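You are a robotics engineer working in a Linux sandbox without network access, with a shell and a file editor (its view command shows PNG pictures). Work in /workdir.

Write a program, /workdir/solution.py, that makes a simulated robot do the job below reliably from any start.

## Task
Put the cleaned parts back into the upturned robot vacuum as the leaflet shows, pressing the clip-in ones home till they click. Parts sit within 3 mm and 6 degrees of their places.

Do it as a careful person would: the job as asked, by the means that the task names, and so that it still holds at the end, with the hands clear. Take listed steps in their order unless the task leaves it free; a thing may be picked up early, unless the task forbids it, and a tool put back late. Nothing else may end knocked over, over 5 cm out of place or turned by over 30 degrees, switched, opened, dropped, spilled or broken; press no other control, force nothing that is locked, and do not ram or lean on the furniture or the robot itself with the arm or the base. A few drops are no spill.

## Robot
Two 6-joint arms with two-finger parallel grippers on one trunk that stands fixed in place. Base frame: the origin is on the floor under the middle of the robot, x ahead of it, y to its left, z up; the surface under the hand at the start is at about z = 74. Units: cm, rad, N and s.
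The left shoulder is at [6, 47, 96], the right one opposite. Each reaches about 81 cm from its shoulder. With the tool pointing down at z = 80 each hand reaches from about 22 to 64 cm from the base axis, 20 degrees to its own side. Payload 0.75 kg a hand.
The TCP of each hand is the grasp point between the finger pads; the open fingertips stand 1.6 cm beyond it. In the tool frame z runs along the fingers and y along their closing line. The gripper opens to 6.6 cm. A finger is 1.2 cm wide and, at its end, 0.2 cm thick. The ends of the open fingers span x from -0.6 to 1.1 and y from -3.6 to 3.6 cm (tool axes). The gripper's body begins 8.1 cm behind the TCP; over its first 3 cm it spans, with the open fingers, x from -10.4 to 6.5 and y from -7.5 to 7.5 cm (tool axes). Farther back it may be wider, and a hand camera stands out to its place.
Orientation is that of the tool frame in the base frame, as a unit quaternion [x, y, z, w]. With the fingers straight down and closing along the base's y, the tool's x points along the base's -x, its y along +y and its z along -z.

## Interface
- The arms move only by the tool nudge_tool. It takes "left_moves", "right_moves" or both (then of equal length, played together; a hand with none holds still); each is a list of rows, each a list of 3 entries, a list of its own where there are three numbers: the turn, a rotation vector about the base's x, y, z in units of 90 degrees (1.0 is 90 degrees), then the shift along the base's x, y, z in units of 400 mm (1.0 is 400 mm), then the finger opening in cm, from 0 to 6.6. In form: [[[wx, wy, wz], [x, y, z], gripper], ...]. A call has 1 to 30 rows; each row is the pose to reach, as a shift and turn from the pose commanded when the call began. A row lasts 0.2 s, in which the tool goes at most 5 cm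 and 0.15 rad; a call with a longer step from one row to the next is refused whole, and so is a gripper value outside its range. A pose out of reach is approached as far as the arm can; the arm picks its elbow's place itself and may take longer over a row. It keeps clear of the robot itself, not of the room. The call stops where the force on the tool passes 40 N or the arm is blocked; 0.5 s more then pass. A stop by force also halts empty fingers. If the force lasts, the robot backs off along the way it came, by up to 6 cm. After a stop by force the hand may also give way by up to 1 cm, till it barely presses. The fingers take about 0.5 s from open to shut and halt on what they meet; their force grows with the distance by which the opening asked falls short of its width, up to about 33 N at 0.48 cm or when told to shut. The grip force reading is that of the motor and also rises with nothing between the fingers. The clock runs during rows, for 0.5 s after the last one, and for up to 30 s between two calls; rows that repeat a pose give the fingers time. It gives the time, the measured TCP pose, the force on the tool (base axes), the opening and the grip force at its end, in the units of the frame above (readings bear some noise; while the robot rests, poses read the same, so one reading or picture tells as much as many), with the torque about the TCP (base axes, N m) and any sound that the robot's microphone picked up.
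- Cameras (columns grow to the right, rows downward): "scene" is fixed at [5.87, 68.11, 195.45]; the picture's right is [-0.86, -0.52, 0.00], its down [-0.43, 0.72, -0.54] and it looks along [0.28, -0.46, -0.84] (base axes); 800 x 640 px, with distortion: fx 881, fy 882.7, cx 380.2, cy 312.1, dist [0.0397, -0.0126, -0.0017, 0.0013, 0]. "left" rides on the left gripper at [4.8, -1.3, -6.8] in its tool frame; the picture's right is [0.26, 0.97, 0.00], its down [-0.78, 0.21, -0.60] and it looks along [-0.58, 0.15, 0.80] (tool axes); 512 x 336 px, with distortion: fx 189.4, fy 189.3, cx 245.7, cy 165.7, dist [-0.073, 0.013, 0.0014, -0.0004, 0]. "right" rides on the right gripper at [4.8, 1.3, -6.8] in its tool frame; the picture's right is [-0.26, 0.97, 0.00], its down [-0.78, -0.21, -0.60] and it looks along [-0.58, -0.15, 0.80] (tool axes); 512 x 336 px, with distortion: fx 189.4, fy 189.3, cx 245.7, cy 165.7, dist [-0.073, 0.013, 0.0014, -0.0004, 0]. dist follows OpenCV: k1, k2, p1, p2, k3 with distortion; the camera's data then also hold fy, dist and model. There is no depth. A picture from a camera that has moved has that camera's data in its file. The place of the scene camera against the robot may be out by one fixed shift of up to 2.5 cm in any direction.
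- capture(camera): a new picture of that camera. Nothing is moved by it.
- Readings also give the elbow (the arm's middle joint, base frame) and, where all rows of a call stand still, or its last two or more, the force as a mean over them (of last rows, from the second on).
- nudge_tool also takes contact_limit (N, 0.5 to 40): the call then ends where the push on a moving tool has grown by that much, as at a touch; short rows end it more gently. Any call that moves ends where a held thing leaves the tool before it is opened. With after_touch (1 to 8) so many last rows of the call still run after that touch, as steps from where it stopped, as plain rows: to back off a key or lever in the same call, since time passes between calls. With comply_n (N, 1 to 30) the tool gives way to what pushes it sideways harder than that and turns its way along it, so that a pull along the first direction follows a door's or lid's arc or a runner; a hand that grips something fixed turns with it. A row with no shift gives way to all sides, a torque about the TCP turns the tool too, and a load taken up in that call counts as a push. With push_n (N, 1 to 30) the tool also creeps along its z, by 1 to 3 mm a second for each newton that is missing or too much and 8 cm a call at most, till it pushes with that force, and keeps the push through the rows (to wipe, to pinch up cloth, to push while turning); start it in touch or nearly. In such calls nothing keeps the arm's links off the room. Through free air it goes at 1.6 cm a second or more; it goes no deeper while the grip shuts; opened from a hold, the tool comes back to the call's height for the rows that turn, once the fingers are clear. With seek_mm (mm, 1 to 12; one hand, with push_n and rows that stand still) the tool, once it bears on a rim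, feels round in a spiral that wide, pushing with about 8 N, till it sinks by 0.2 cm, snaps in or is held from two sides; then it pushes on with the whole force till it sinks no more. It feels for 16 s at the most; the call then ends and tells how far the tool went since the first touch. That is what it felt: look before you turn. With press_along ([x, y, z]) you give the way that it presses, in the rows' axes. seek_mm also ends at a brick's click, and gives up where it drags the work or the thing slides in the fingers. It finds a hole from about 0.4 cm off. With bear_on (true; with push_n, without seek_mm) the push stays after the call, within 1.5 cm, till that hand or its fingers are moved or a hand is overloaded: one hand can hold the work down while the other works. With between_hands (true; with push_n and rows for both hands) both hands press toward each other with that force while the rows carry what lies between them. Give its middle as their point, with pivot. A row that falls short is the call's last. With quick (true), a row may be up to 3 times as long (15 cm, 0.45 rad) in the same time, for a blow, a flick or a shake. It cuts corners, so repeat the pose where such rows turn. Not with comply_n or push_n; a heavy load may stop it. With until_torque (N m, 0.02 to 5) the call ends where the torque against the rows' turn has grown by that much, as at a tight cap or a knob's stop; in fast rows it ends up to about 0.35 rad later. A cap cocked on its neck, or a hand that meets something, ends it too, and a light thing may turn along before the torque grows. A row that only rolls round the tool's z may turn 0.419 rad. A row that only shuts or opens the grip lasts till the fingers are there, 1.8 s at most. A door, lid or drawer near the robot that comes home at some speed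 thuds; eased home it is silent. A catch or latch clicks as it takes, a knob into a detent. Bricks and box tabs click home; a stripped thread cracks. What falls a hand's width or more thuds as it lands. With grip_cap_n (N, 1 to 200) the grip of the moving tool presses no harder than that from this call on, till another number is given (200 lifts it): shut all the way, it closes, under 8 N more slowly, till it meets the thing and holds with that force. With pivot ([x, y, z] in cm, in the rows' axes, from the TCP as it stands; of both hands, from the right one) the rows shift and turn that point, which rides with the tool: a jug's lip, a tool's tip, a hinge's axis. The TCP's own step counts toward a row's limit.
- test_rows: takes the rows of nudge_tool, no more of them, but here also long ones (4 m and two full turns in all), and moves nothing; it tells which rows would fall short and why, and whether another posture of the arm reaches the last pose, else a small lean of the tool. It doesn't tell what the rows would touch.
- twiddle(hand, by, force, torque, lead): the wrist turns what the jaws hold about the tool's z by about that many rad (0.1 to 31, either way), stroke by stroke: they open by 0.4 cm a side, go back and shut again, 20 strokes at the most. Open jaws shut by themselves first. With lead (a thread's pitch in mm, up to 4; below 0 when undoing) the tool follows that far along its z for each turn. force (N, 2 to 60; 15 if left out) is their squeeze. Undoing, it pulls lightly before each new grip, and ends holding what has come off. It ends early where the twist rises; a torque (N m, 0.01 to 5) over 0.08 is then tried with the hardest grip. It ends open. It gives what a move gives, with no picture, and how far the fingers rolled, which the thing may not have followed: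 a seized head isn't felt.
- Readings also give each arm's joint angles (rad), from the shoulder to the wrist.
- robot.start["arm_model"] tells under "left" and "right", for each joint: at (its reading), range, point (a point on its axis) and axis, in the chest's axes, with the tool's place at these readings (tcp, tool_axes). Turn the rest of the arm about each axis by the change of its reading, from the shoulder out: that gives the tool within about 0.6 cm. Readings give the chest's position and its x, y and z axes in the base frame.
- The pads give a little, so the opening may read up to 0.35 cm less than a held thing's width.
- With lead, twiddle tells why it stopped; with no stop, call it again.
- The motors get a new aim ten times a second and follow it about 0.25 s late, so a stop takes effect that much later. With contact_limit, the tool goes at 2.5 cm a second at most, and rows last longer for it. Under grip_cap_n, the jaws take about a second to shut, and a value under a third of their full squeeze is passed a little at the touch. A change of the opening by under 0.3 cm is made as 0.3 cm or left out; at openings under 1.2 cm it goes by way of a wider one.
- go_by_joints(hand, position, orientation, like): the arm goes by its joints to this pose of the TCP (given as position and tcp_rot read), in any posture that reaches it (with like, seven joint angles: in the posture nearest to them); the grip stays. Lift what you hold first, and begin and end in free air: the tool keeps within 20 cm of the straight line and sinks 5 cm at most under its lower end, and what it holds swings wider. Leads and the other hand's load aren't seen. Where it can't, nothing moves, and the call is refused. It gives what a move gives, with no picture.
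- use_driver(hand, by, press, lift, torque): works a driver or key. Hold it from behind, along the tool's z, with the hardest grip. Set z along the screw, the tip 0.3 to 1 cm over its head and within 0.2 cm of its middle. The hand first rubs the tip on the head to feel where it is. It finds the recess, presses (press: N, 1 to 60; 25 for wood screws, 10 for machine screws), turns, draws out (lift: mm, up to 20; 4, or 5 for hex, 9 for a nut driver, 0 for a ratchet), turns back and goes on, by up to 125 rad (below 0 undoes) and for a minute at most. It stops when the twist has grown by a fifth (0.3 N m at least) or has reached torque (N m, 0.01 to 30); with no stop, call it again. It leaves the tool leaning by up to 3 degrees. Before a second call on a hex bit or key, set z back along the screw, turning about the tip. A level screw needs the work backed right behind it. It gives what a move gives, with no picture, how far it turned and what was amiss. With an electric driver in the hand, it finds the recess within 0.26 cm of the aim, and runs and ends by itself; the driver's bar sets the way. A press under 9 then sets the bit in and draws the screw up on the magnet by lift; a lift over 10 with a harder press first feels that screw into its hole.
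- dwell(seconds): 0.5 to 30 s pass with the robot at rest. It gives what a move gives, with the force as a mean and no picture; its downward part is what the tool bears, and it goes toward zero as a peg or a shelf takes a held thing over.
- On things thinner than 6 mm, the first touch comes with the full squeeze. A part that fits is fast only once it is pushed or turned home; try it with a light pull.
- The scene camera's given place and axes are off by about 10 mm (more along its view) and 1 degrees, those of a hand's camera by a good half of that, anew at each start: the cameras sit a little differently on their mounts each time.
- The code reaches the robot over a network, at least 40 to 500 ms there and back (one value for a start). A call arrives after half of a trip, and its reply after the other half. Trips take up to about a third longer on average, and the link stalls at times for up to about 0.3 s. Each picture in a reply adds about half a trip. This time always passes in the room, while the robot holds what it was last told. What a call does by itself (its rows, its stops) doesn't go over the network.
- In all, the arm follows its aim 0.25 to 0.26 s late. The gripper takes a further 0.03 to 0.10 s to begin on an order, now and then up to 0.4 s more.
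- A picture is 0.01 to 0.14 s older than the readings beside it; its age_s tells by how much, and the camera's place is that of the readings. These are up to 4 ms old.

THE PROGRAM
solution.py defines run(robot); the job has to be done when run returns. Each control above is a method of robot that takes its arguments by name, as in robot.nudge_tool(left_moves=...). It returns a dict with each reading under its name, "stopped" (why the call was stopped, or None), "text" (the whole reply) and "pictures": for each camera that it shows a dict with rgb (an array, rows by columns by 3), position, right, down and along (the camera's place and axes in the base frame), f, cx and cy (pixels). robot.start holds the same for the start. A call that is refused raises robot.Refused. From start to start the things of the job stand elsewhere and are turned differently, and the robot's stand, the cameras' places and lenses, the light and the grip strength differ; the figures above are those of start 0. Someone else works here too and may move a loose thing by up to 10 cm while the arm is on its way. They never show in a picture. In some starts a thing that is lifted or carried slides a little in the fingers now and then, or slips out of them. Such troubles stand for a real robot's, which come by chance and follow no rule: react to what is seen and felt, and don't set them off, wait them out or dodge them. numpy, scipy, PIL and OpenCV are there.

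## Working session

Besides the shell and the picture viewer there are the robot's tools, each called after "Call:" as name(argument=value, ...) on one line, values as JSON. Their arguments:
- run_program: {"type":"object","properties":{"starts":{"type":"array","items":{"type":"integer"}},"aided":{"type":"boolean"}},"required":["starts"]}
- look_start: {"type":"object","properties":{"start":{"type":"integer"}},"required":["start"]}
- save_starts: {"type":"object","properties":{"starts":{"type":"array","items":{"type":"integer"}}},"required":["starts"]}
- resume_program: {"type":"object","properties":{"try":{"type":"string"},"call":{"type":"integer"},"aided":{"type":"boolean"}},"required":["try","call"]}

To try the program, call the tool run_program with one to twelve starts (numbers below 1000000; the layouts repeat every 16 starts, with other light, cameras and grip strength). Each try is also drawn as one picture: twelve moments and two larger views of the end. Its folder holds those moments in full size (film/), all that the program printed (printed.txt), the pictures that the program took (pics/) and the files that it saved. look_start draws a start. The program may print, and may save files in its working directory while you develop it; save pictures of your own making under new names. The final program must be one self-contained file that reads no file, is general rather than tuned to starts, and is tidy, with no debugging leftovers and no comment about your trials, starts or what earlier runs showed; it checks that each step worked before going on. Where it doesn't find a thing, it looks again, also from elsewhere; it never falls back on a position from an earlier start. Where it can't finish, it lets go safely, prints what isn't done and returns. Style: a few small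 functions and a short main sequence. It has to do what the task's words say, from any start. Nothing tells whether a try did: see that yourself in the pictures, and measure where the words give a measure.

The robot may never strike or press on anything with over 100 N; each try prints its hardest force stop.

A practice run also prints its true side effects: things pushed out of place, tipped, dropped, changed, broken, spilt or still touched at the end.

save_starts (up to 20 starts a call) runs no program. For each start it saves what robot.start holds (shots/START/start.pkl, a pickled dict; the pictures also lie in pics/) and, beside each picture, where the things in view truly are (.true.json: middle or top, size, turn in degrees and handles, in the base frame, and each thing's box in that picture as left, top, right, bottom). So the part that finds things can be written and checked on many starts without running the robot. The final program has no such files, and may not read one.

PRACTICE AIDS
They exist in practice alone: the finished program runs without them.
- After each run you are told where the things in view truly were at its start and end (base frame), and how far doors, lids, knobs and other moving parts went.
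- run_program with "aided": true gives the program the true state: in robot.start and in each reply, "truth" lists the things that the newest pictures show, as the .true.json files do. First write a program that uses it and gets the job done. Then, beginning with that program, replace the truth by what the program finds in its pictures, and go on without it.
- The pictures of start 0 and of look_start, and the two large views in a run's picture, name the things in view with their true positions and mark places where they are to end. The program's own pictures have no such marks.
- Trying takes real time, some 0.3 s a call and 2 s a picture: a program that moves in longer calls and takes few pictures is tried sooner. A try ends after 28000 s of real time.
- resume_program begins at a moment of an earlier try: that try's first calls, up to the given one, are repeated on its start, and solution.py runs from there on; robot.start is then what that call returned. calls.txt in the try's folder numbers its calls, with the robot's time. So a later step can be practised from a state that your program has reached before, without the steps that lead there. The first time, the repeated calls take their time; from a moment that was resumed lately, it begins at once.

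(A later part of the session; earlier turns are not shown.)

```bash
cd /workdir; grep -n "wheel" runs/030_start148/trace.txt | head -20; grep -n "NOT FOUND" runs/030_start*/trace.txt | awk -F: '{print $1}' | uniq -c; sed -n 1,284p src/b_vision.py
```

```text
188:[816] choose_route n0 wheel unit left w5.0 tilt -35/55 turn None from [38. 19.] to [45. -0.]
195:[857] choose_route n0 wheel unit right w1.9 tilt 20/20 turn 0 from [45. -0.] to [ 49. -21.]
198:[868] choose_route n0 wheel unit right w1.9 tilt 15/15 turn 180 from [45. -0.] to [ 49. -21.]
201:[878] choose_route n0 wheel unit right w1.9 tilt 15/15 turn 180 from [45. -0.] to [ 49. -21.]
204:[888] choose_route n0 wheel unit right w1.9 tilt 16/15 turn 0 from [45. -0.] to [ 49. -21.]
207:[898] choose_route n0 wheel unit right w1.9 tilt 16/15 turn 180 from [45. -0.] to [ 49. -21.]
210:[908] choose_route n0 wheel unit right w1.9 tilt 19/20 turn 0 from [45. -0.] to [ 49. -21.]
213:[918] choose_route n0 wheel unit right w1.9 tilt 15/15 turn 180 from [45. -0.] to [ 49. -21.]
216:[928] choose_route n0 wheel unit right w1.9 tilt 20/20 turn 180 from [45. -0.] to [ 49. -21.]
219:[938] choose_route n0 wheel unit right w1.9 tilt 15/15 turn 180 from [45. -0.] to [ 49. -21.]
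222:[948] choose_route n0 wheel unit right w1.9 tilt 15/15 turn 0 from [45. -0.] to [ 49. -21.]
225:[958] choose_route n0 wheel unit right w1.9 tilt 15/15 turn 180 from [45. -0.] to [ 49. -21.]
228:[968] choose_route n0 wheel unit right w1.9 tilt 15/15 turn 180 from [45. -0.] to [ 49. -21.]
231:[978] choose_route n0 wheel unit right w1.9 tilt 15/15 turn 0 from [45. -0.] to [ 49. -21.]
234:[988] choose_route n0 wheel unit right w1.9 tilt 20/20 turn 180 from [45. -0.] to [ 49. -21.]
237:[998] choose_route n0 wheel unit right w1.9 tilt 20/20 turn 180 from [45. -0.] to [ 49. -21.]
240:[1008] choose_route n0 wheel unit right w1.9 tilt 15/15 turn 180 from [45. -0.] to [ 49. -21.]
243:[1018] choose_route n0 wheel unit right w1.9 tilt 15/15 turn 180 from [45. -0.] to [ 49. -21.]
246:[1028] choose_route n0 wheel unit right w1.9 tilt 15/15 turn 180 from [45. -0.] to [ 49. -21.]
249:[1038] choose_route n0 wheel unit right w1.9 tilt 15/15 turn 0 from [45. -0.] to [ 49. -21.]
      1 runs/030_start147/trace.txt
     26 runs/030_start148/trace.txt
     25 runs/030_start149/trace.txt
      1 runs/030_start150/trace.txt


# ---------------------------------------------------------------- edge models

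SOLID, ROUND, MARK = range(3)   # a corner of a body, a mere outline, a line drawn on a face
BLACK, DARK, HOLLOW, PALE, WHITE, ANY, BLUE, STEEL, SLATE, TEAL, GREEN, YELLOW, ORANGE, RED = range(14)
# Least and most brightness against the table, hue, saturation, and whether it is brighter than what lies around it.
TONES = np.array([
    (0, 0.25, 185, 0, -1), (0, 0.45, 185, 0, -1), (0, 0.6, 185, 0, -1), (0.3, 1.5, 185, 0, 0), (0.35, 1.6, 185, 0, 1),
    (0, 9, 0, -1, 0), (0.1, 0.9, 192, 0.28, 0), (0.1, 0.95, 175, 0.16, 0), (0.1, 1.1, 175, 0.1, 0),
    (0.1, 0.9, 148, 0.19, 0), (0.1, 0.9, 79, 0.26, 0), (0.15, 1.1, 18, 0.3, 0), (0.15, 1, 352.5, 0.35, 0), (0.1, 0.9, 331.5, 0.44, 0)])


class Shape:
    """Points along a body's edges, and the convex lumps (sets of planes) that it is made of."""

    def __init__(self, step=0.25):
        self.step, self.rows, self.lumps = step, np.zeros((0, 16)), []

    def add(self, points, along, n1, n2, radius, kind, tone, gap):
        """A row holds a point, the edge's direction, its two faces' normals, its rounding, kind, tone and spacing."""
        columns = [np.broadcast_to(c, points.shape) for c in (points, along, n1, n2)]
        self.rows = np.vstack([self.rows, np.hstack(columns + [np.tile([radius, kind, tone, gap], (len(points), 1))])])
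        return self

    def count(self, length, least):
        return max(least, round(length / self.step))

    def line(self, a, b, n1, n2, radius, kind, tone):
        a, b = np.array(a, float), np.array(b, float)
        length = np.linalg.norm(b - a)
        trim = min(0.12, length / 4)
        n = self.count(length - 2 * trim, 1)
        s = trim + (length - 2 * trim) * (np.arange(n)[:, None] + 0.5) / n
        return self.add(a + unit(b - a) * s, unit(b - a), n1, n2, radius, kind, tone, length / n)

    def ring(self, frame, size, z, radius, kind, tone, face=1):
        n = self.count(2 * np.pi * size, 12)
        a = 2 * np.pi * np.arange(n)[:, None] / n
        u, v, w = frame[:3, :3].T
        out = np.cos(a) * u + np.sin(a) * v
        return self.add(frame[:3, 3] + out * (size - radius) + w * (z - face * radius), np.cross(w, out),
                        face * w, out, radius, kind, tone, 2 * np.pi * size / n)

    def patch(self, x, y, z, tone, frame=pose()):
        for k, (u, v) in enumerate(((x, y), (y, x))):
            for side in (0, 1):
                a = np.full((2, 3), float(z))
                a[:, k], a[:, 1 - k] = u, v[side]
                self.line(*apply(frame, a), frame[:3, 2], frame[:3, 1 - k] * (2 * side - 1), 0, MARK, tone)
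        return self

    def box(self, x, y, z, radius, tone, kind=SOLID):
        core = np.array([x, y, z], float) + [radius, -radius]
        for k, si, sj in np.ndindex(3, 2, 2):
            i, j, a = (k + 1) % 3, (k + 2) % 3, np.zeros((2, 3))
            a[:, k], a[:, i], a[:, j] = core[k], core[i, si], core[j, sj]
            self.line(*a, np.eye(3)[i] * (2 * si - 1), np.eye(3)[j] * (2 * sj - 1), radius, kind, tone)
        return self.block(x, y, z, 0.03 + 0.3 * radius)

    def drum(self, frame, size, z, radius, tone, rims=(0, 1)):
        u, v, w = frame[:3, :3].T
        for end in rims:
            self.ring(frame, size, z[end], radius, SOLID, tone, 2 * end - 1)
        for n1, n2 in ((u, v), (v, -u), (-u, -v), (-v, u)):
            self.line(frame[:3, 3] + w * (z[0] + radius), frame[:3, 3] + w * (z[1] - radius), n1, n2, size, ROUND, tone)
        a = np.arange(12)[:, None] * np.pi / 6
        normals = np.r_[np.cos(a) * u + np.sin(a) * v, [-w, w]]
        far = np.r_[[0.965 * size] * 12, -z[0], z[1]] - 0.03 - 0.3 * radius
        self.lumps.append(np.c_[normals, far + normals @ frame[:3, 3]])
        return self

    def block(self, x, y, z, shrink=0.0):
        ends = np.array([x, y, z], float)
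        self.lumps.append(np.c_[np.r_[-np.eye(3), np.eye(3)], np.r_[-ends[:, 0], ends[:, 1]] - shrink])
        return self

    def hull(self, points, shrink=0.0):
        planes = np.unique(ConvexHull(points).equations.round(5), axis=0)
        self.lumps.append(np.c_[planes[:, :3], -planes[:, 3] - shrink])
        return self

    def facets(self, points, tone):
        hull = ConvexHull(points)
        normals = hull.equations[:, :3]
        for (i, k), j in np.ndenumerate(hull.neighbors):
            if j > i and normals[i] @ normals[j] < 0.999:
                self.line(*points[np.delete(hull.simplices[i], k)], normals[i], normals[j], 0, ROUND, tone)
        return self.hull(points, 0.03)

    def hides(self, eye, points, margin=0.0):
        hidden, rays = np.zeros(len(points), bool), points - eye
        for planes in self.lumps:
            room = (planes[:, 3] + margin - planes[:, :3] @ eye)[:, None]
            rate = planes[:, :3] @ rays.T
            t = room / np.where(np.abs(rate) < 1e-9, 1e-9, rate)
            hidden |= np.where(rate < 0, t, 0).max(0) < np.where(rate >= 0, t, 1).min(0)
        return hidden

    def room(self, points):
        """About how far the points lie outside the body."""
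        return np.min([(points @ planes[:, :3].T - planes[:, 3]).max(-1) for planes in self.lumps], axis=0)

    def extent(self):
        return np.linalg.norm(self.rows[:, :3], axis=1).max() + 1 if len(self.rows) else np.inf

    def outline(self, T, others=()):
        """Rows seen by a camera that has the body at T; for every row its point, outward way and whether it is outline."""
        p, along, n1, n2 = self.rows[:, :12].reshape(-1, 4, 3).transpose(1, 0, 2)
        radius, kind = self.rows[:, 12], self.rows[:, 13]
        eye = inv(T)[:3, 3]
        view = unit(p - eye)
        f1, f2 = (n1 * view).sum(1) < 0, (n2 * view).sum(1) < 0
        out = np.cross(along, p - eye)
        grown = radius / np.sqrt(np.clip(1 - radius ** 2 / ((out ** 2).sum(1) + 1e-9), 0.3, 1))
        out = unit(out) * np.where((out * np.where((kind == MARK)[:, None], n2, n1 + n2)).sum(1) < 0, -1, 1)[:, None]
        rim = (f1 != f2) & (kind != MARK)
        at = p + np.where(rim[:, None], out * grown[:, None], unit(n1 + n2) * radius[:, None])
        seen = np.where(kind == MARK, (n1 * view).sum(1) < -0.15, rim | (f1 & f2 & (kind == SOLID)))
        seen = np.flatnonzero(seen & (apply(T, at)[:, 2] > 1.5))
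        seen = seen[~self.hides(eye, at[seen])]
        for other, place, margin in others:
            to = inv(place)
            seen = seen[~other.hides(to[:3, 3], apply(to @ T, at[seen]), margin)]
        return seen, at, out, rim | (kind == MARK)


def likeness(rgb, tone, lenient=1.0):
    """How well colours match a tone (0 to 1), and how strongly they show it."""
    least, most, hue, full, bright = tone
    total = rgb.sum(-1) + 0.05
    u, v = (rgb[..., 0] - rgb[..., 2]) / total, (2 * rgb[..., 1] - rgb[..., 0] - rgb[..., 2]) / total / 1.732
    along = u * np.cos(np.radians(hue)) + v * np.sin(np.radians(hue))
    across = v * np.cos(np.radians(hue)) - u * np.sin(np.radians(hue))
    coloured = ((along - np.clip(along, 0.62 * full / lenient, 1.5 * full * max(1, lenient - 0.3))) / (0.15 * full + 1e-6)) ** 2
    coloured += (across / (0.012 + 0.07 * np.abs(along)) / lenient) ** 2
    grey = np.maximum(np.hypot(along - 0.02, across) - 0.03, 0) ** 2 / (0.03 * lenient ** 2) ** 2
    off = (total / 3 - np.clip(total / 3, least, most)) ** 2 / 0.1 ** 2 + np.where(full > 0, coloured, grey * (full == 0))
    return np.exp(-0.5 * off), np.where(full > 0, along, bright * total / 3)


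def table_white(rgb):
    """The colour of the table, taken as the bright end of the picture's greys."""
    px = np.float32(rgb[::3, ::3].reshape(-1, 3))
    px = px[np.ptp(px, axis=1) < 0.22 * px.max(1)]
    level = px.mean(1)
    low, high = np.percentile(level, [80, 97])
    return np.median(px[(level >= low) & (level <= high)], axis=0)


class Picture:
    """A picture in units of the table's white, with the camera's place and the things that block its view."""

    def __init__(self, data, white, place=None):
        self.f, self.c = np.array([data["f"], data.get("fy", data["f"])]), np.array([data["cx"], data["cy"]])
        self.dist, self.place, self.blocks, self.maps = np.array(data.get("dist", np.zeros(5))), place, [], {}
        if place is None:
            u, _, v = np.linalg.svd(np.array([data["right"], data["down"], data["along"]]).T)
            self.place = pose(data["position"], u @ v)
        self.rgb = cv2.GaussianBlur(np.float32(data["rgb"]), (0, 0), 0.7) / np.float32(white)

    def project(self, points):
        xy = points[..., :2] / np.maximum(points[..., 2:], 0.3)
        x, y = xy[..., 0], xy[..., 1]
        r2 = np.minimum(x * x + y * y, 3.5)
        k1, k2, p1, p2, k3 = self.dist
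        xy = xy * (1 + r2 * (k1 + r2 * (k2 + r2 * k3)))[..., None]
        xy += np.stack([2 * p1 * x * y + p2 * (r2 + 2 * x * x), p1 * (r2 + 2 * y * y) + 2 * p2 * x * y], -1)
        return xy * self.f + self.c

    def inside(self, px, border=3):
        return np.all((px > border) & (px < np.array(self.rgb.shape[1::-1]) - 1 - border), axis=-1)

    def sample(self, px):
        return cv2.remap(self.rgb, np.float32(px), None, cv2.INTER_LINEAR, borderMode=cv2.BORDER_REPLICATE)

    def seen_from_camera(self, place, others):
        to = inv(self.place)
        return to @ place, [(shape, to @ T, margin) for shape, T, margin in [*self.blocks, *others]]

    def probe(self, shape, T, others, reach):
        """Look for each edge point along its normal: places (pixels), their scores, and how the pose moves them."""
        seen, at, out, rim = shape.outline(T, others)
        px = self.project(apply(T, at[seen]))
        seen, px = seen[self.inside(px)], px[self.inside(px)]
        if len(seen) < 6:
            return None
        at, out, rim, rows = at[seen], out[seen], rim[seen], shape.rows[seen]
        along = self.project(apply(T, at + 0.01 * rows[:, 3:6])) - px
        share = np.minimum(1, np.linalg.norm(along, axis=1) * 25 * rows[:, 15]) * np.where(rim, 1, 0.3)
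        along = unit(along)
        normal = along[:, ::-1] * [1, -1]
        normal *= np.sign(((self.project(apply(T, at + 0.01 * out)) - px) * normal).sum(1))[:, None]
        offsets = np.arange(-reach - 2, reach + 3)
        grid = px[:, None] + offsets[:, None] * normal[:, None]
        rgb = sum(self.sample(grid + k * along[:, None]) for k in (-1.3, 0, 1.3)) / 3
        jump = np.linalg.norm(rgb[:, 2:] - rgb[:, :-2], axis=2)
        a, b, c = jump[:, :-2], jump[:, 1:-1], jump[:, 2:]
        where = offsets[2:-2] + np.clip(0.5 * (a - c) / np.minimum(a - 2 * b + c, -1e-6), -0.5, 0.5)
        inner, outer = rgb[:, :-4], rgb[:, 4:]
        contrast = b / (0.1 + (inner + outer).mean(2) / 2)
        score = (b >= a) * (b > c) * contrast ** 2 / (contrast ** 2 + 0.15 ** 2) * self.inside(grid[:, 2:-2], 1)
        tone = TONES[rows[:, 14].astype(int)].T[:, :, None]
        (own, strong), (beyond, weak) = likeness(inner, tone, 1.7), likeness(outer, tone, 1.7)
        score *= own * np.where(rim[:, None], np.where(strong >= weak, 1, 0.15), 0.8 * beyond)
        slope = np.stack([((self.project(apply(T, at + 0.001 * e)) - px) * normal).sum(1) for e in np.eye(3)], 1) * 1000
        return dict(J=np.c_[slope, np.cross(at, slope)], where=where, score=score, share=share, seen=seen, px=px, normal=normal)

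    def fit(self, shape, expected, info, others=(), reaches=(10, 5, 3, 2), start=None):
        """Pull a shape onto the picture's edges, held by the prior (expected, info)."""
        T0, others = self.seen_from_camera(expected, others)
        T = T0 if start is None else inv(self.place) @ start
        for reach in reaches:
            found = self.probe(shape, T, others, reach)
            if found is None:
                return Fit(expected, 0.0, 0.0, np.zeros((6, 6)))
            J, x, off = found["J"], np.zeros(6), untwist(inv(T0) @ T)
            for width in np.array([0.6, 0.45, 0.35, 0.3]) * reach + 0.2:
                where, weight = nearest_edges(found, J @ x, width)
                H = 2 * (J.T * weight) @ J
                x = np.linalg.solve(H + info, 2 * (J.T * weight) @ where - info @ off)
            T = T @ twist(x)
        amount = found["share"].sum()
        return Fit(self.place @ T, nearest_edges(found, J @ x, 1.0)[1].sum() / amount, amount, H)

    def edge_maps(self, spread):
        """For eight directions, how near each pixel is to an edge that runs that way."""
        if spread not in self.maps:
            gx, gy = (cv2.Sobel(self.rgb, cv2.CV_32F, i, 1 - i, scale=0.25) for i in (1, 0))
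            level = 0.1 + cv2.blur(self.rgb, (5, 5)).mean(2)
            slopes = [np.linalg.norm(gx * np.cos(a) + gy * np.sin(a), axis=2) / level for a in np.arange(8) * np.pi / 8]
            edges = [np.float32(np.maximum(slopes[k] - 2 * slopes[k - 4], 0)) ** 2 for k in range(8)]
            edges = [cv2.dilate(e / (e + 0.12 ** 2), np.ones((spread, spread))) for e in edges]
            self.maps[spread] = np.float16([cv2.GaussianBlur(e, (0, 0), spread / 2.5) for e in edges])
        return self.maps[spread]

    def sweep(self, shape, place, shifts, spread, others=()):
        """How well the shape's outline meets edges at each of these shifts (in its own axes)."""
        T, others = self.seen_from_camera(place, others)
        seen, at, _, rim = shape.outline(T, others)
        seen = seen[rim[seen] & self.inside(self.project(apply(T, at[seen])))]
        seen = seen[::max(1, len(seen) // 120)]
        if len(seen) < 6:
            return np.zeros(len(shifts))
        points, maps = apply(T, at[seen]), self.edge_maps(spread)
        way = self.project(apply(T, at[seen] + 0.01 * shape.rows[seen, 3:6])) - self.project(points)
        bins = np.round(np.arctan2(way[:, 0], -way[:, 1]) * 8 / np.pi).astype(int) % 8
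        px = np.round(self.project(points + (shifts @ T[:3, :3].T)[:, None])).astype(int)
        return maps[bins, px[..., 1].clip(0, maps.shape[1] - 1), px[..., 0].clip(0, maps.shape[2] - 1)].mean(1, float)

    def search(self, shape, place, info, span, turns, others=(), tries=3):
        """Fit a shape that may lie up to span cm to the side of the given place, and be turned by any of these turns."""
        pixel = np.linalg.norm(place[:3, 3] - self.place[:3, 3]) / self.f[0]
        grid = steps(np.ceil(span / 3 / pixel) * 3 * pixel, 3 * pixel)
        shifts, starts = lattice(grid, grid, [0]), []
        for turn in turns:
            T = turned(place, turn, (shape.rows[:, :3].min(0) + shape.rows[:, :3].max(0)) / 2)
            score = self.sweep(shape, T, shifts @ T[:3, :3], 5, others)
            starts.append((score.max(), pose(shifts[score.argmax()]) @ T))
        starts = [T for _, T in sorted(starts, key=lambda s: -s[0])[:tries]]
        return max((self.fit(shape, T, info, others, (8, 5, 3, 2)) for T in starts), key=lambda fit: fit.quality)

    def shows(self, points, others=()):
        """Which of these points of the room are in the picture and not hidden, and their pixels."""
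        local = apply(inv(self.place), points)
        px = self.project(local)
        seen = self.inside(px) & (local[:, 2] > 0.55 * np.linalg.norm(local, axis=1))
        for shape, place, margin in [*self.blocks, *others]:
            to = inv(place)
            seen[seen] = ~shape.hides(apply(to, self.place[:3, 3]), apply(to, points[seen]), margin)
        return seen, px


class Fit:
    """A pose, the share of the visible edges that agree with it, their amount, and the information they give."""

    def __init__(self, place, quality, amount, info):
        self.place, self.quality, self.amount, self.info = place, quality, amount, info


def nearest_edges(found, guess, width):
    weight = found["score"] * np.exp(-0.5 * ((found["where"] - guess[:, None]) / width) ** 2)
    best = weight.argmax(1)[:, None]
    return np.take_along_axis(found["where"], best, 1)[:, 0], np.take_along_axis(weight, best, 1)[:, 0] * found["share"]
```

```bash
cd /workdir; cat src/d_deck.py; cat dev/lib.py
```

```text
# ---------------------------------------------------------------- the vacuum and its parts

TABLE, DECK_HEIGHT, RADIUS = 74.0, 7.0, 15.5
ON_SIDE = pose((-2.7, 0, 1.6)) @ spin(Y, 90)
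BAYS = [(both(6.11), both(2.91, 9.28)), (both(7.11), both(1.49, -1.15)), (both(7.11), both(1.49, 2.11)), (both(3.71), both(2.01, -7.01)),
        *((both(1.71, x), both(4.01, 0.48)) for x in (-11.3, 11.3)), *((both(0.37, x), both(1.21, 0.48)) for x in (-8, 8))]


def deck_shape():
    """The upturned vacuum. Its frame lies on the deck, with y toward the dust cassette's bay."""
    s = Shape(0.4)
    for x, y in BAYS:
        s.patch(x, y, 0, HOLLOW)
    s.ring(pose((0, -12.4, 0)), 1.66, 0, 0, MARK, HOLLOW).ring(pose(), 15.15, 0, 0, MARK, PALE)
    s.patch((7, 10.07), (6.2, 10.1), 0, WHITE)
    for k in (-1, 1):
        s.patch(both(0.79, 12.39 * k), both(0.49, -5.9), 0.05, HOLLOW).patch(both(0.685, 3.6 * k), both(0.99, -12.2), 0.05, ANY)
        s.drum(pose((9.02 * k, -9.69, 0)), 0.27, (0, 0.88), 0.1, ANY, rims=(1,))
    return s


def slab(x, y, z, radius, tone, kind=SOLID):
    return Shape().box(both(x), both(y), (0, z), radius, tone, kind)


def plate_on_plug(plate, plug, tone):
    return slab(*plug, 0.8, 0.05, tone, ROUND).box(both(plate[0]), both(plate[1]), (0.8, 1), 0.05, tone, ROUND)


def window(shape, x, y, z, kind, tone, face=Z):
    """The four edges round an opening."""
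    for (a, b), normal in zip([((x[0], y[0]), (x[1], y[0])), ((x[0], y[1]), (x[1], y[1])),
                               ((x[0], y[0]), (x[0], y[1])), ((x[1], y[0]), (x[1], y[1]))], (Y, -Y, X, -X)):
        shape.line((*a, z), (*b, z), face, normal, 0, kind, tone)
    return shape


def roller_shape(tone):
    s = Shape().drum(pose((0, 0, 1.4)) @ spin(Y, 90), 1.31, both(6.23), 0, tone, rims=())
    return s.box((-7, -6.23), both(1.39), (0, 2.8), 0.2, DARK).box((6.23, 7), both(1.39), (0, 2.8), 0.2, DARK)


def guard_shape():
    s = Shape(0.35).box(both(8.5), both(3.8), (0.78, 1.8), 0.04, YELLOW, ROUND)
    s.lumps.clear()
    window(s, both(6.03), both(3.23), 1.8, ROUND, YELLOW).box(both(6.2), both(0.39), (1.4, 2.4), 0.04, YELLOW, ROUND)
    for k in (-1, 1):
        s.line((-7.3, 3.23 * k, 0.78), (7.3, 3.23 * k, 0.78), -Z, -k * Y, 0, ROUND, YELLOW)
        s.block(both(8.5), both(0.28, 3.52 * k), (0.78, 1.8), 0.04).block(both(0.6, 7.9 * k), both(3.8), (0.78, 1.8), 0.04)
        s.block(both(1.2, 7.23 * k), both(3.8), (1.55, 1.8), 0.04).box(both(0.27, 8 * k), both(1.1), (0, 0.78), 0.03, DARK, ROUND)
    return s


def cassette_shape():
    s = slab(6, 2.8, 4, 0.04, SLATE)
    s.lumps.clear()
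    for k in (-1, 1):
        window(s, both(2.82, 2.93 * k), both(2.53), 4, SOLID, ANY)
        s.block(both(6), both(0.135, 2.665 * k), (0, 4), 0.04).block(both(0.125, 5.875 * k), both(2.8), (0, 4), 0.04)
    return s.block(both(0.11), both(2.8), (0, 4), 0.04).block(both(6), both(2.8), (0, 0.25), 0.04)


def wheel_shape():
    axle = pose((0, 0, 2.8)) @ spin(Y, 90)
    s = slab(1.62, 3.91, 3, 0.22, DARK).drum(axle, 2.6, both(0.95), 0.4, DARK)
    return s.ring(axle, 1.71, 0.95, 0, MARK, WHITE).ring(axle, 1.71, -0.95, 0, MARK, WHITE, -1)


def caster_shape():
    barrel = [(k * x, r * np.cos(a), 2.33 + 0.97 * r * np.sin(a)) for x, r in ((0.44, 1.11), (0.91, 0.66)) for k in (-1, 1)
              for a in np.linspace(0, np.pi, 7)]
    return Shape(0.12).drum(pose(), 1.55, (0, 2.33), 0.05, PALE).facets(np.array(barrel), DARK)


def brush_shape():
    s = Shape(0.15).drum(pose(), 1.09, (0, 1.65), 0.08, ORANGE)
    for k in (-1, 1):
        s.drum(pose((0, 0, 1)) @ spin(Y, 90 * k), 0.24, (1, 2.2), 0.05, ORANGE, rims=(1,))
        a, b, c, d = [(k * x, y, 1.12) for x, y in ((2.2, -0.08), (4.6, -0.45), (4.6, 0.45), (2.2, 0.08))]
        s.line(a, b, Z, -Y, 0, MARK, DARK).line(b, c, Z, k * X, 0, MARK, DARK).line(c, d, Z, Y, 0, MARK, DARK)
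        s.block(both(1.2, 3.4 * k), both(0.3), (1, 1.1), 0.03)
    return s


class Grasp:
    """The tool's pose in a part's frame, the part's width there, and how much worse than the best grasp it is.

    A rough grasp is good for turning a part over, but not for putting it in."""

    def __init__(self, tool, width, cost, rough, room):
        self.tool, self.width, self.cost, self.rough = tool, width, cost, rough
        self.opening, self.release = min(WIDE, width + 1.8), min(WIDE, width + room)


def pinches(turns, points, width, cost=0.0, pitches=steps(55, 5), past=None, rest=pose(), room=1.8):
    """Grasps that close along y, turned by turns. The fingertips end at the point's height, or so far past the point."""
    grasps = []
    for turn, point, pitch in [(t + flip, p, a) for t in turns for flip in (0, 180) for p in points for a in pitches]:
        raised = 0.49 * abs(np.sin(np.radians(pitch))) if past is None else 0
        tool = pose(np.add(point, raised * Z)) @ spin(Z, turn) @ spin(Y, pitch) @ DOWN @ pose((-0.33, 0, (past or 0) - TIP))
        grasps.append(Grasp(inv(rest) @ tool, width, cost + 0.3 * np.hypot(*point[:2]), past is not None, room))
    return grasps


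class Fall:
    """A way that a part may lie after a fall, turned about one of its axes.

    To be set right, it is turned back in the hand till it stands on an edge from which it topples upright."""

    def __init__(self, shape, size, axis, degrees):
        rows, turn = shape.rows[shape.rows[:, 12] < 0.5], spin(axis, degrees)
        ends = np.vstack([apply(turn, rows[:, :3]) + k * rows[:, 12:13] for k in (-1, 1)])
        self.rest = pose(-ends.min(0) - np.ptp(ends, axis=0) * [0.5, 0.5, 0]) @ turn
        edge, left = np.cross(axis, Z) * size / 2, max(0, degrees - (105 if axis is Y else 50))
        self.edges = [pose(k * edge) @ spin(axis, k * left) @ pose(-k * edge) for k in (1, -1)[:1 + (degrees == 180)]]
        x, y, _ = apply(self.rest, 0.4 * size * Z)
        points = [(x, y, max(z, 0.45)) for z in {0.45, 0.45 * np.ptp(ends[:, 2]), np.ptp(ends[:, 2]) - 1.8}]
        self.grasps = pinches([0], points, np.ptp(ends[:, 1]), rest=self.rest, room=1.8 if axis is Y else 0.8)


class Kind:
    """A kind of part. Its frame lies in the middle of its underside, as it is to sit in the vacuum.

    usual is the share of its edges that a picture shows as a rule, and blob the size of the piece that has its tone."""

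    def __init__(self, name, shape, size, tone, usual, grasps, turns=(0, 180), rests=(pose(),), blob=None, falls=()):
        self.name, self.shape, self.size, self.tone, self.usual = name, shape, np.array(size), tone, usual
        self.grasps, self.turns, self.rests, self.blob = grasps, turns, rests, blob
        self.falls = [Fall(shape, self.size, *fall) for fall in falls]
        self.corners = lattice(*[both(side / 2) for side in (blob or size)[:2]], (0, size[2]))
        for grasp in grasps:    # the camera ought to see the near end of a part in the hand
            grasp.cost += np.clip(1.5 * (apply(inv(grasp.tool), self.corners)[:, 0].max() - 4.3), 0, 4)

    def heights(self, place):
        """How high its lowest and its highest corner lie."""
        return apply(place, self.size * Z / 2)[2] + np.array(both(np.abs(place[2, :3]) @ self.size / 2))

    def doubt(self, rest):
        """The turns that a part may have against its footprint."""
        if self.blob is not None:
            return range(0, 180, 12)
        sides = np.abs(rest[:2, :3]) @ self.size
        return [a + b for a in (-8, 0, 8) for b in range(0, 180 if rest[2, 2] > 0.5 else 360, 90 if np.ptp(sides) < 2.5 else 180)]


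def along(offsets, height):
    return [(x, 0, height) for x in offsets]


def roller_grasps():
    """From above, or leaning about the roller's axis to fetch it from far off."""
    grasps = pinches([0], along((0, -3.4, 3.4, -5, 5), 0.9), 2.6, room=0.8)
    for lean in (-20, 20):
        leaning = pose(1.4 * Z) @ spin(X, lean) @ pose(-1.4 * Z)
        grasps += pinches([0], along((0, -3.4, 3.4), 1.4), 2.6, 1, steps(30, 10), past=0.4, rest=leaning)
    return grasps


def filter_grasps():
    return pinches([0], [(0, 0, 0.55)], 4.6) + pinches([90], [(0, 0, 0.55)], 5.2, 0.3)


SLANTS = (-55, -50, -45, 45, 50, 55)
OVER, ASIDE, UPENDED = (Y, 180), (X, 90), (Y, 90)
DECK = deck_shape()
CASING = Shape().drum(pose(), RADIUS, (-DECK_HEIGHT, -0.03), 0, ANY)
BATTERY = Kind("battery pack", slab(3.6, 1.9, 2.03, 0.3, BLUE).patch(both(2.53), both(1.22), 2.05, WHITE), (7.2, 3.8, 2), BLUE, 0.8,
               pinches([0], along((0, -1.5, 1.5), 0.95), 3.8), turns=(0,), falls=(OVER, ASIDE, UPENDED))
COVER = Kind("battery cover", plate_on_plug((4.2, 2.5), (3.6, 1.9), DARK), (8.4, 5, 1), DARK, 0.85,
             pinches([0], along((0, -1, 1, -2.5, 2.5), 0.5), 5), falls=(OVER,))
GREEN_ROLLER, RED_ROLLER = (Kind(name + " roller", roller_shape(tone), (14, 2.8, 2.8), tone, 0.7, roller_grasps(), turns=(0,))
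                            for name, tone in (("green", GREEN), ("red", RED)))
GUARD = Kind("roller guard", guard_shape(), (17, 7.6, 2.4), YELLOW, 0.7, pinches([0], along((0, -4.7, 4.7), 1.5), 0.8))
CASSETTE = Kind("dust cassette", cassette_shape(), (12, 5.6, 4), STEEL, 0.6,
                pinches([0], along((0, -2.4, 2.4, -4, 4), 2.4), 5.6) + pinches([90], [(0, 0, 2.7)], 0.25, 0.5, steps(45, 5))
                + pinches([0], lattice(both(3.6), both(2.66), [3.3]), 0.25, 0, SLANTS, past=1)
                + pinches([90], lattice(both(5.87), both(0.5), [3.3]), 0.25, 0, SLANTS, past=1), turns=(0,), falls=(OVER, ASIDE))
FOAM = Kind("foam filter", slab(2.6, 2.3, 1.3, 0.08, DARK), (5.2, 4.6, 1.3), DARK, 0.85, filter_grasps())
PLEATED = Kind("pleated filter", window(slab(2.6, 2.3, 1.4, 0.05, TEAL), both(2.31), both(2), 1.4, MARK, TEAL), (5.2, 4.6, 1.4), TEAL, 0.65,
               filter_grasps(), falls=(OVER,))
LID = Kind("cassette lid", plate_on_plug((6, 2.8), (5.6, 2.4), STEEL), (12, 5.6, 1), STEEL, 0.75,
           pinches([0], along((0, -2.4, 2.4, -4, 4), 0.5), 5.6), falls=(OVER,))
BRUSH = Kind("side brush", brush_shape(), (9.2, 2.2, 1.7), ORANGE, 0.75, pinches([0, -25, 25], [(0, 0, 0.5)], 2.2), blob=(2.2, 2.2, 1.7),
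             falls=(OVER, ASIDE))
CASTER = Kind("swivel caster", caster_shape(), (3.1, 3.1, 3.4), DARK, 0.68, pinches(range(0, 180, 30), [(0, 0, 1.2)], 3.1), blob=(2, 2, 1),
              falls=(UPENDED,))
WHEEL = Kind("wheel unit", wheel_shape(), (3.2, 7.8, 5.4), DARK, 0.8,
             pinches([90], [(0, 0, 3.4)], 1.9) + pinches([0], [(0, 0, 3.88)], 5, 0.5, steps(70, 5), past=0.4)
             + pinches([90], [(0, 0, 1.1)], 5.3, rest=ON_SIDE), rests=(pose(), ON_SIDE))
PLATES = {COVER, LID}   # upside down they look much the same, but the fingers then meet the narrower plug


class Step:
    """One of the leaflet's steps: the part, and where its underside is to sit on the deck (or in another part).

    It meets the rim of its bay so far above that seat, and is let go so far above it. Walls hide what lies in the bay."""

    def __init__(self, kind, seat, rim, release, bay=None, clips=True, within=None):
        self.kind, self.seat, self.rim, self.release, self.clips, self.within = kind, pose(seat), rim, release, clips, within
        self.walls = Shape()
        for k in (-1, 1) if bay else ():
            self.walls.block(both(5, k * (bay[0] + 5)), both(15), (-3, rim - 0.03))
            self.walls.block(both(15), both(5, k * (bay[1] + 5)), (-3, rim - 0.03))


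STEPS = [Step(BATTERY, (0, -7.01, -2.8), 2.8, 2.0, (3.71, 2.01), clips=False),
         Step(COVER, (0, -7.01, -0.6), 0.6, 0.25, (3.71, 2.01)),
         Step(GREEN_ROLLER, (0, 2.11, -2.2), 2.2, 1.45, (7.11, 1.49), clips=False),
         Step(RED_ROLLER, (0, -1.15, -2.2), 2.2, 1.45, (7.11, 1.49), clips=False),
         Step(GUARD, (0, 0.48, -0.8), 0.8, 0.2, (8.37, 1.21)),
         Step(CASSETTE, (0, 9.28, -3.5), 3.5, 1.3, (6.11, 2.91)),
         Step(FOAM, (2.93, 0, 0.25), 3.75, 3.33, clips=False, within=CASSETTE),
         Step(PLEATED, (2.93, 0, 1.55), 2.45, 2.03, clips=False, within=CASSETTE),
         Step(LID, (0, 0, 3.3), 0.7, 0.35, within=CASSETTE),
         Step(CASTER, (0, -12.4, -1.5), 1.5, 0.45, (1.66, 1.66)),
         *(Step(WHEEL, (x, 0.48, -3), 3, 0.3, (1.71, 4.01)) for x in (11.3, -11.3)),
         *(Step(BRUSH, (x, -9.69, 0), 0.88, 0.25) for x in (9.02, -9.02))]
"""dev: load the source modules into one namespace, plus log helpers"""
import glob,pickle,sys,os,time
for _f in sorted(glob.glob('/workdir/src/[a-z]_*.py')): exec(compile(open(_f).read(),_f,'exec'))
from show import *
from scipy.spatial.transform import Rotation
np.set_printoptions(precision=3,suppress=True,linewidth=200)
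def reading_(r,side): return pose(r[side+'_position'],Rotation.from_quat(r[side+'_tcp_rot']).as_matrix())
def drawfit(p,shape,place,img=None,s=1,others=(),gamma=0.65):
    if img is None: img=cv2.resize((255*np.clip(p.rgb*0.75,0,1)**gamma).astype(np.uint8),None,fx=s,fy=s,interpolation=cv2.INTER_CUBIC)
    T,o=p.seen_from_camera(place,others); f=p.probe(shape,T,o,2)
    if f is None: return img
    w=nearest_edges(f,np.zeros(len(f['px'])),1.0)[1]
    for x,w,sh in zip(f['px'],w,f['share']):
        q=((x+0.5)*s-0.5).round().astype(int); cv2.circle(img,(int(q[0]),int(q[1])),0 if s<2.5 else 1,(0,255,0) if w>0.25*sh else (255,0,0),-1)
    return img
def cropfit(p,shape,place,size=250,others=(),half=None):
    T=inv(p.place)@place; px=p.project(apply(T,shape.rows[:,:3])); px=px[p.inside(px,-30)]
    if len(px)==0: return np.zeros((size,size,3),np.uint8)
    c=(px.min(0)+px.max(0))/2; h=half or np.ptp(px,axis=0).max()*0.6+5; s=size/(2*h)
    M=np.array([[s,0,size/2-s*c[0]],[0,s,size/2-s*c[1]]]); img=cv2.warpAffine((255*np.clip(p.rgb*0.75,0,1)**0.65).astype(np.uint8),M,(size,size),flags=cv2.INTER_CUBIC)
    T,o=p.seen_from_camera(place,others); f=p.probe(shape,T,o,2)
    if f is None: return img
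    w=nearest_edges(f,np.zeros(len(f['px'])),1.0)[1]
    for x,w,sh in zip(f['px'],w,f['share']):
        q=(M@np.r_[x,1]).round().astype(int); cv2.circle(img,(int(q[0]),int(q[1])),1,(0,255,0) if w>0.25*sh else (255,0,0),-1)
    return img
KN={'battery pack':BATTERY,'battery cover':COVER,'roller guard':GUARD,'dust cassette':CASSETTE,'foam filter':FOAM,'pleated filter':PLEATED,'cassette lid':LID,'side brush':BRUSH,'swivel caster':CASTER,'drive wheel unit':WHEEL}
def logpic(l):
    d=dict(l['r']['pic']); d['rgb']=cv2.imdecode(np.frombuffer(d['png'],np.uint8),1)
    p=Picture(d,l['white'],l['place']); p.blocks=[(finger_lumps(l['w']),l['tool'],0.1)]; p.n=l['n']; p.raw=d['rgb']; p.tool=l['tool']; p.truth=l['r'].get('truth',[]); return p
def logpics(run,a=0,b=10**9): return [logpic(l) for l in load(run) if l['call']=='capture' and 'place' in l and a<=l['n']<=b]
class FakeArm:
    def __init__(s,side): s.side=side
_B=Bench
def Bench(arms,deck):
    b=_B(arms); b.deck=b.home=deck; return b
def bench_at(L,n):
    s=[x['bench'] for x in L if 'bench' in x and x['n']<=n][-1]; b=Bench([FakeArm('left'),FakeArm('right')],s['deck']); b.bounds=s.get('bounds')
    for p,(nm,T,seated) in zip(b.parts,s['parts']): p.place,p.seated=T,seated
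    for a in b.arms.values(): a.parked=False
    return b
KINDS={k.name:k for k in globals().copy().values() if isinstance(k,Kind)}
def overlay(run,ns,cols=2,s=1.5,name='a',L=None,draw=True):
    L=L or load(run); ims=[]; lab=[]
    for l in L:
        if l['n'] in ns and l['call']=='capture' and 'place' in l:
            p=logpic(l); img=drawfit(p,Shape().ring(pose(),.01,0,0,MARK,ANY),pose((0,0,-999)),s=s); fits=l.get('fits',[]) if draw else []
            for nm,T in fits:
                oth=[(KINDS[n].shape,U,0.1) for n,U in fits if n!='deck'] if nm=='deck' else []
                img=drawfit(p,DECK if nm=='deck' else KINDS[nm].shape,T,img,s=s,others=oth)
            ims.append(img); lab.append(l['n'])
    sheet(ims,cols,name,labels=lab)
def moves(run,a,b,L=None):
    L=L or load(run); prev=None
    for l in L:
        if not a-1<=l['n']<=b or l['call']!='nudge_tool' or 'tool' not in l: continue
        s=l['side']; r=l['r']; tip=apply(l['tool'],TIP*Z); mv=np.array(l['args'][s+'_moves'][-1][1])*40; c=np.delete(r[s+'_joint angles'],2)
        if prev is not None: print(l['n'],len(l['args'][s+'_moves']),'cmd',mv.round(2),'mv',(tip-prev[0]).round(2),'tip',tip.round(2),'dq',np.degrees(c-prev[1]).round(1),'F',r[s+'_ft_force'])
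        prev=tip,c
```

```bash
cd /workdir; grep -n '!!' runs/030_start*/trace.txt | sed 's/runs\/030_start//; s/\/trace.txt//' | cut -c1-170; cat dev/ed.py; cat src/h_arm.py
```

```text
141:57:[324] !! a part is no longer in the fingers
141:74:[398] !! a part is no longer in the fingers
141:78:[419] !! a part is no longer in the fingers
141:204:[831] !! a part is no longer in the fingers
142:124:[571] !! the foam filter has tipped in the fingers
142:182:[804] !! the cassette lid does not go into its place
143:233:[817] !! a part is no longer in the fingers
143:245:[881] !! a part is no longer in the fingers
143:278:[969] !! the wheel unit lies askew
143:304:[1052] !! the wheel unit lies askew
144:84:[380] !! the fingers met something above the dust cassette
144:89:[400] !! the fingers met something above the dust cassette
145:110:[484] !! the foam filter has tipped in the fingers
147:56:[290] !! the fingers met something above the red roller
147:229:[964] !! a part is no longer in the fingers
148:269:[1102] !! Stopped: the wheel unit could not be brought to its place. Not done: wheel unit, wheel unit, side brush, side brush.
149:19:[170] !! a part is no longer in the fingers
149:46:[254] !! a part is no longer in the fingers
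149:279:[1064] !! Stopped: the wheel unit could not be brought to its place. Not done: wheel unit, wheel unit, side brush, side brush.
150:9:[115] !! the fingers met something above the battery pack
def sub(f,a,b,cnt=1):
    f='/workdir/src/'+f if '/' not in f else f
    s=open(f).read(); assert a in s,(f,a); open(f,'w').write(s.replace(a,b,cnt))
def between(f,a,b,new):
    f='/workdir/src/'+f if '/' not in f else f
    s=open(f).read(); i=s.index(a); j=s.index(b,i) if b else len(s); open(f,'w').write(s[:i]+new+s[j:])


# ---------------------------------------------------------------- moving an arm

PLAY = np.radians([0.3, 0.6, 0.52, 0.15, 0.14, 0.2])    # friction lets a joint trail its command by about this much
STIFFNESS = np.array([43, 265, 227, 10, 50, 10]) * 100  # N cm for each radian
CRUISE = 87.5                                           # what a hand carries travels above this height
RANDOM = np.random.default_rng(0)
NOISE = RANDOM.normal(size=(1500, 3))


class Arm:
    """One arm with its camera. Its tool pose is the true one: the readings with the joints' zero errors added."""

    def __init__(self, robot, side):
        self.robot, self.side, self.opening, self.clicks, self.parked = robot, side, WIDE, 0, False
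        self.least_width = None     # while they hold a part, the fingers are at least this far apart
        self.zero, self.mount = np.zeros(6), nominal_mount(side)
        self.play, self.slack, self.way = PLAY.copy(), np.zeros(6), np.zeros(6)
        self.whites = [table_white(robot.start["pictures"][side]["rgb"])]
        self.read(robot.start)

    @property
    def tool(self):
        return forward(self.side, self.q + self.zero)

    @property
    def aim(self):
        """The joint angles that are being commanded."""
        return self.q + self.slack

    def read(self, reply):
        self.counts = np.delete(reply[self.side + "_joint angles"], 2)
        self.q = inverse(self.side, pose(reply[self.side + "_position"], forward(self.side, self.counts)[:3, :3]), UPPER_ARM + FOREARM)
        self.stopped = reply.get("stopped")
        self.width, self.force = reply[self.side + "_gripper_width"], np.array(reply[self.side + "_ft_force"])

    def rows(self, begin, poses):
        return [[list(untwist(T @ inv(begin))[3:] / (np.pi / 2)), list((T - begin)[:3, 3] / 40), float(self.opening)] for T in poses]

    def send(self, poses, **options):
        """Command these poses, one a row. Tells whether all rows were run."""
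        poses, self.parked = [forward(self.side, self.aim), *poses], False
        for first in range(0, len(poses) - 1, 20):
            try:
                reply = self.robot.nudge_tool(**{self.side + "_moves": self.rows(poses[first], poses[first + 1:first + 21])}, **options)
            except self.robot.Refused as refusal:
                raise Trouble(f"a move was refused: {refusal}") from None
            self.read(reply)
            self.clicks += sum(sign * (sound in str(reply.get("heard"))) for sound, sign in (("snap", 1), ("click", 1), ("pop", -1)))
            if self.least_width is not None and (self.width < self.least_width or "left the tool" in str(self.stopped)):
                self.slack, self.least_width = np.zeros(6), None
                raise Trouble("a part is no longer in the fingers")
            if self.stopped or any("out of reach" in key for key in reply):
                self.slack = np.zeros(6)
                return False
        return True

    def nudge(self, end, rows, **options):
        """Change the command in a straight line, and keep track of where each joint's command lies within its play."""
        before, start, begin = self.counts, self.q, forward(self.side, self.aim)
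        change = untwist(inv(begin) @ end)
        if not self.send([begin @ twist(change * min(1, k / rows)) for k in range(1, rows + 2)], **options):
            return False
        moved = self.counts - before
        slack, sure, way = inverse(self.side, end, UPPER_ARM + FOREARM) - start - moved, np.abs(moved) > np.radians(0.13), np.sign(moved)
        turned = sure & (way == -self.way) & (np.abs(moved).max() < 0.04)
        self.play = np.clip(self.play + turned * 0.2 * (slack * way - self.play), 0.6 * PLAY, 1.6 * PLAY)
        stuck = np.abs(slack) > self.play + np.radians(0.08)
        self.slack = np.where(sure, way * self.play, np.clip(slack, -self.play, self.play) - stuck * np.sign(slack) * np.radians(0.06))
        self.way = np.where(sure, way, self.way)
        return True

    def follow(self, stops, pace=3.0):
        """Go through these true joint angles, taking up each joint's play where it starts or turns back."""
        here, slack, path = self.q + self.zero, self.slack, [self.aim]
        for stop in stops:
            slack = np.where(np.abs(stop - here) > np.radians(0.05), np.sign(stop - here) * self.play, slack)
            begin, end, here = path[-1], stop - self.zero + slack, stop
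            poses = forward(self.side, np.linspace(begin, end, 9))
            far, turn = np.max([apart(a, b) for a, b in zip(poses, poses[1:])], axis=0) * 8
            path += list(np.linspace(begin, end, 1 + int(np.ceil(max(far / pace, turn / (2.4 * pace), 1e-6))))[1:])
        if not self.send(forward(self.side, np.array(path[1:] + path[-1:]))):
            return False
        self.slack, self.way = slack, np.sign(slack)
        return True

    def slide(self, goal, pace=2.0):
        """Go to a pose nearby in a straight line."""
        begin = self.tool
        n = 1 + int(apart(begin, goal)[0] / pace)
        return self.follow([inverse(self.side, begin @ twist(untwist(inv(begin) @ goal) * k / n)) for k in range(1, n + 1)], pace)

    def path_to(self, goal, load):
        """Joint angles on the way up, over and down to a pose."""
        points = np.r_[finger_points(self.opening), BODY, load]

        def lifted(T):
            return raised(T, max(0, CRUISE - apply(T, points)[:, 2].min()))

        def upward(T):
            return [raised(T, h) for h in np.linspace(0, (lifted(T) - T)[2, 3], 5)]

        ends = inverse(self.side, np.array([lifted(self.tool), lifted(goal)]), 58)
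        over = [lifted(T) for T in forward(self.side, np.linspace(*ends, 2 + int(np.abs(ends[1] - ends[0]).max() / 0.22)))]
        poses = upward(self.tool)[1:] + over[1:-1] + upward(goal)[::-1]
        poses = [T for T, last in zip(poses, [self.tool] + poses) if sum(apart(T, last)) > 0.01]
        return [inverse(self.side, T, 58.3) for T in poses[:-1]] + [inverse(self.side, goal, 59.2)]

    def travel(self, goal, load=np.zeros((0, 3))):
        """Go to a pose over all that stands on the table. load holds points of what the hand carries, in the tool's frame."""
        for _ in range(3):
            far, turn = apart(self.tool, goal)
            if self.slide(goal) if far < 4 and turn < 12 else self.follow(self.path_to(goal, load)):
                return
            if self.stopped:
                break
        raise Trouble(f"the {self.side} arm was stopped on its way")

    def shift(self, by, rows=1, **options):
        """Shift the commanded pose without turning it."""
        return self.nudge(pose(by) @ forward(self.side, self.aim), rows, **options)

    def command_for(self, move, point, scale):
        """The commanded shift that, given the joints' play, moves a point of the tool by so much."""
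        J = jacobian(self.side, self.q + self.zero)
        joints = np.linalg.inv(J)[:, :3]
        J[:3] += np.cross(J[3:].T, self.tool[:3, :3] @ point).T
        scale, best = np.r_[scale, np.radians([1.5, 1.5, 0.6])], np.asarray(move)
        J, wanted = J / scale[:, None], np.r_[move, 0, 0, 0] / scale
        for spread in (0.5, 0.2, 0.06, 0.02):
            tries = np.r_[[best], best + spread * NOISE]
            pull = self.slack + tries @ joints.T
            slack = np.clip(pull, -self.play, self.play)
            doubt = 0.08 * (slack - self.slack) * (np.abs(slack) > 0.7 * self.play)
            cost = (((pull - slack) @ J.T - wanted) ** 2).sum(1) + doubt ** 2 @ (J ** 2).sum(0) + ((tries - move) ** 2).sum(1)
            best = tries[cost.argmin()]
        return best

    def steer(self, move, point):
        """Move a point of the tool a little by a plain shift, which the arm makes finely."""
        return self.shift(self.command_for(move, point, np.array([0.045, 0.045, 0.1])))

    def approach(self, goal, points, within):
        """Bring these points of the tool's frame down to their places on a slant, so that no joint has to turn back.

        Commanded turns are coarse, so it may take a few goes till they are all within so far of their places."""
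        slant, middle = Z + 0.3 * unit(np.cross(Z, goal[:3, 3] - SHOULDER[self.side])), np.mean(points, axis=0)

        def errors():
            return apply(goal, points) - apply(self.tool, points)

        for slack in within * np.array([1, 1.15, 1.35, 1.7, 2.3, 9]):
            self.follow([inverse(self.side, pose(k * slant) @ goal) for k in (2.9, 2.3, 1.7)], 1.0)
            askew, free = errors() - errors().mean(0), self.force[2]
            if np.abs(askew[:, :2]).max() > 0.8 * slack or np.abs(askew[:, 2]).max() > 2.5 * slack:
                continue
            for _ in range(12):
                off = errors().mean(0)
                if self.force[2] > max(free, 2) + 6:
                    return
                if off[2] > 0.1 or (off[2] > -0.15 and np.abs(errors()[:, :2]).max() < slack):
                    break
                step = np.clip(-0.5 * off[2], 0.05, 0.4)
                if not self.steer(np.r_[off[:2] * min(1, 1.4 * step / max(-off[2], 0.01)), -step], middle):
                    break
            if np.abs(errors()[:, :2]).max() < slack:
                return

    def lower(self, goal, point=TIP * Z):
        """Lower a point of the tool to its place, or until something bears it. Tells how far above the place it is."""
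        wound, free = 0.0, self.force[2]
        for _ in range(30):
            before = apply(self.tool, point)
            off = apply(goal, point) - before
            if off[2] > -0.06 or wound > 1.5 or (wound > 0.3 and self.force[2] > free + 3.5):
                break
            step = np.clip(-0.7 * off[2], 0.12, 0.35)
            if wound < 0.3:
                self.steer(np.r_[np.clip(off[:2], -0.12, 0.12), -step], point)
            else:
                self.shift(-step * Z)
            sunk = (before - apply(self.tool, point))[2]
            wound = max(0.0, wound + step - sunk - 0.03) * (sunk < 0.8 * step)
            free += 0.4 * (self.force[2] - free) * (sunk > 0.6 * step)
        above = (apply(self.tool, point) - apply(goal, point))[2]
        if wound > 0.3:
            self.shift(min(wound, 0.6) * Z)
        return above

    def lean(self, force):
        """Change the command by as much as makes the soft joints push with this much more force."""
        J, begin = jacobian(self.side, self.q + self.zero), forward(self.side, self.aim)
        x = J @ (J[:3].T @ force / STIFFNESS)
        rows = 1 + int(np.linalg.norm(x[:3]) / 0.5 + np.linalg.norm(x[3:]) / 0.05)
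        return self.nudge(pose(begin[:3, 3] + x[:3], twist(x)[:3, :3] @ begin[:3, :3]), rows)

    def grip(self, opening, rows=4, **options):
        self.opening = opening
        self.shift(np.zeros(3), rows - 1, **options)

    def look(self):
        data = self.robot.capture(camera=self.side)["pictures"][self.side]
        self.whites.append(table_white(data["rgb"]))
        picture = Picture(data, np.percentile(self.whites[:25], 65, axis=0), self.tool @ self.mount)
        picture.blocks = [(finger_lumps(self.width), self.tool, 0.1)]
        return picture

    def facing(self, target, distance, roll=0, pitch=0, turn=0):
        """The tool pose that shows the target above the fingers, leaning against the arm's own plane."""
        way = np.asarray(target) - SHOULDER[self.side]
        T = spin(Z, np.degrees(np.arctan2(way[1], way[0]))) @ spin(X, roll) @ spin(Y, -pitch) @ DOWN @ spin(Z, turn)
        return pose(target - apply(T @ self.mount, distance * unit(np.array([0, -0.4, 1])))) @ T

    def park(self):
        if not self.parked:
            self.travel(pose((33, -48 * MIRROR[self.side], 99)) @ DOWN)
        self.parked = True
```

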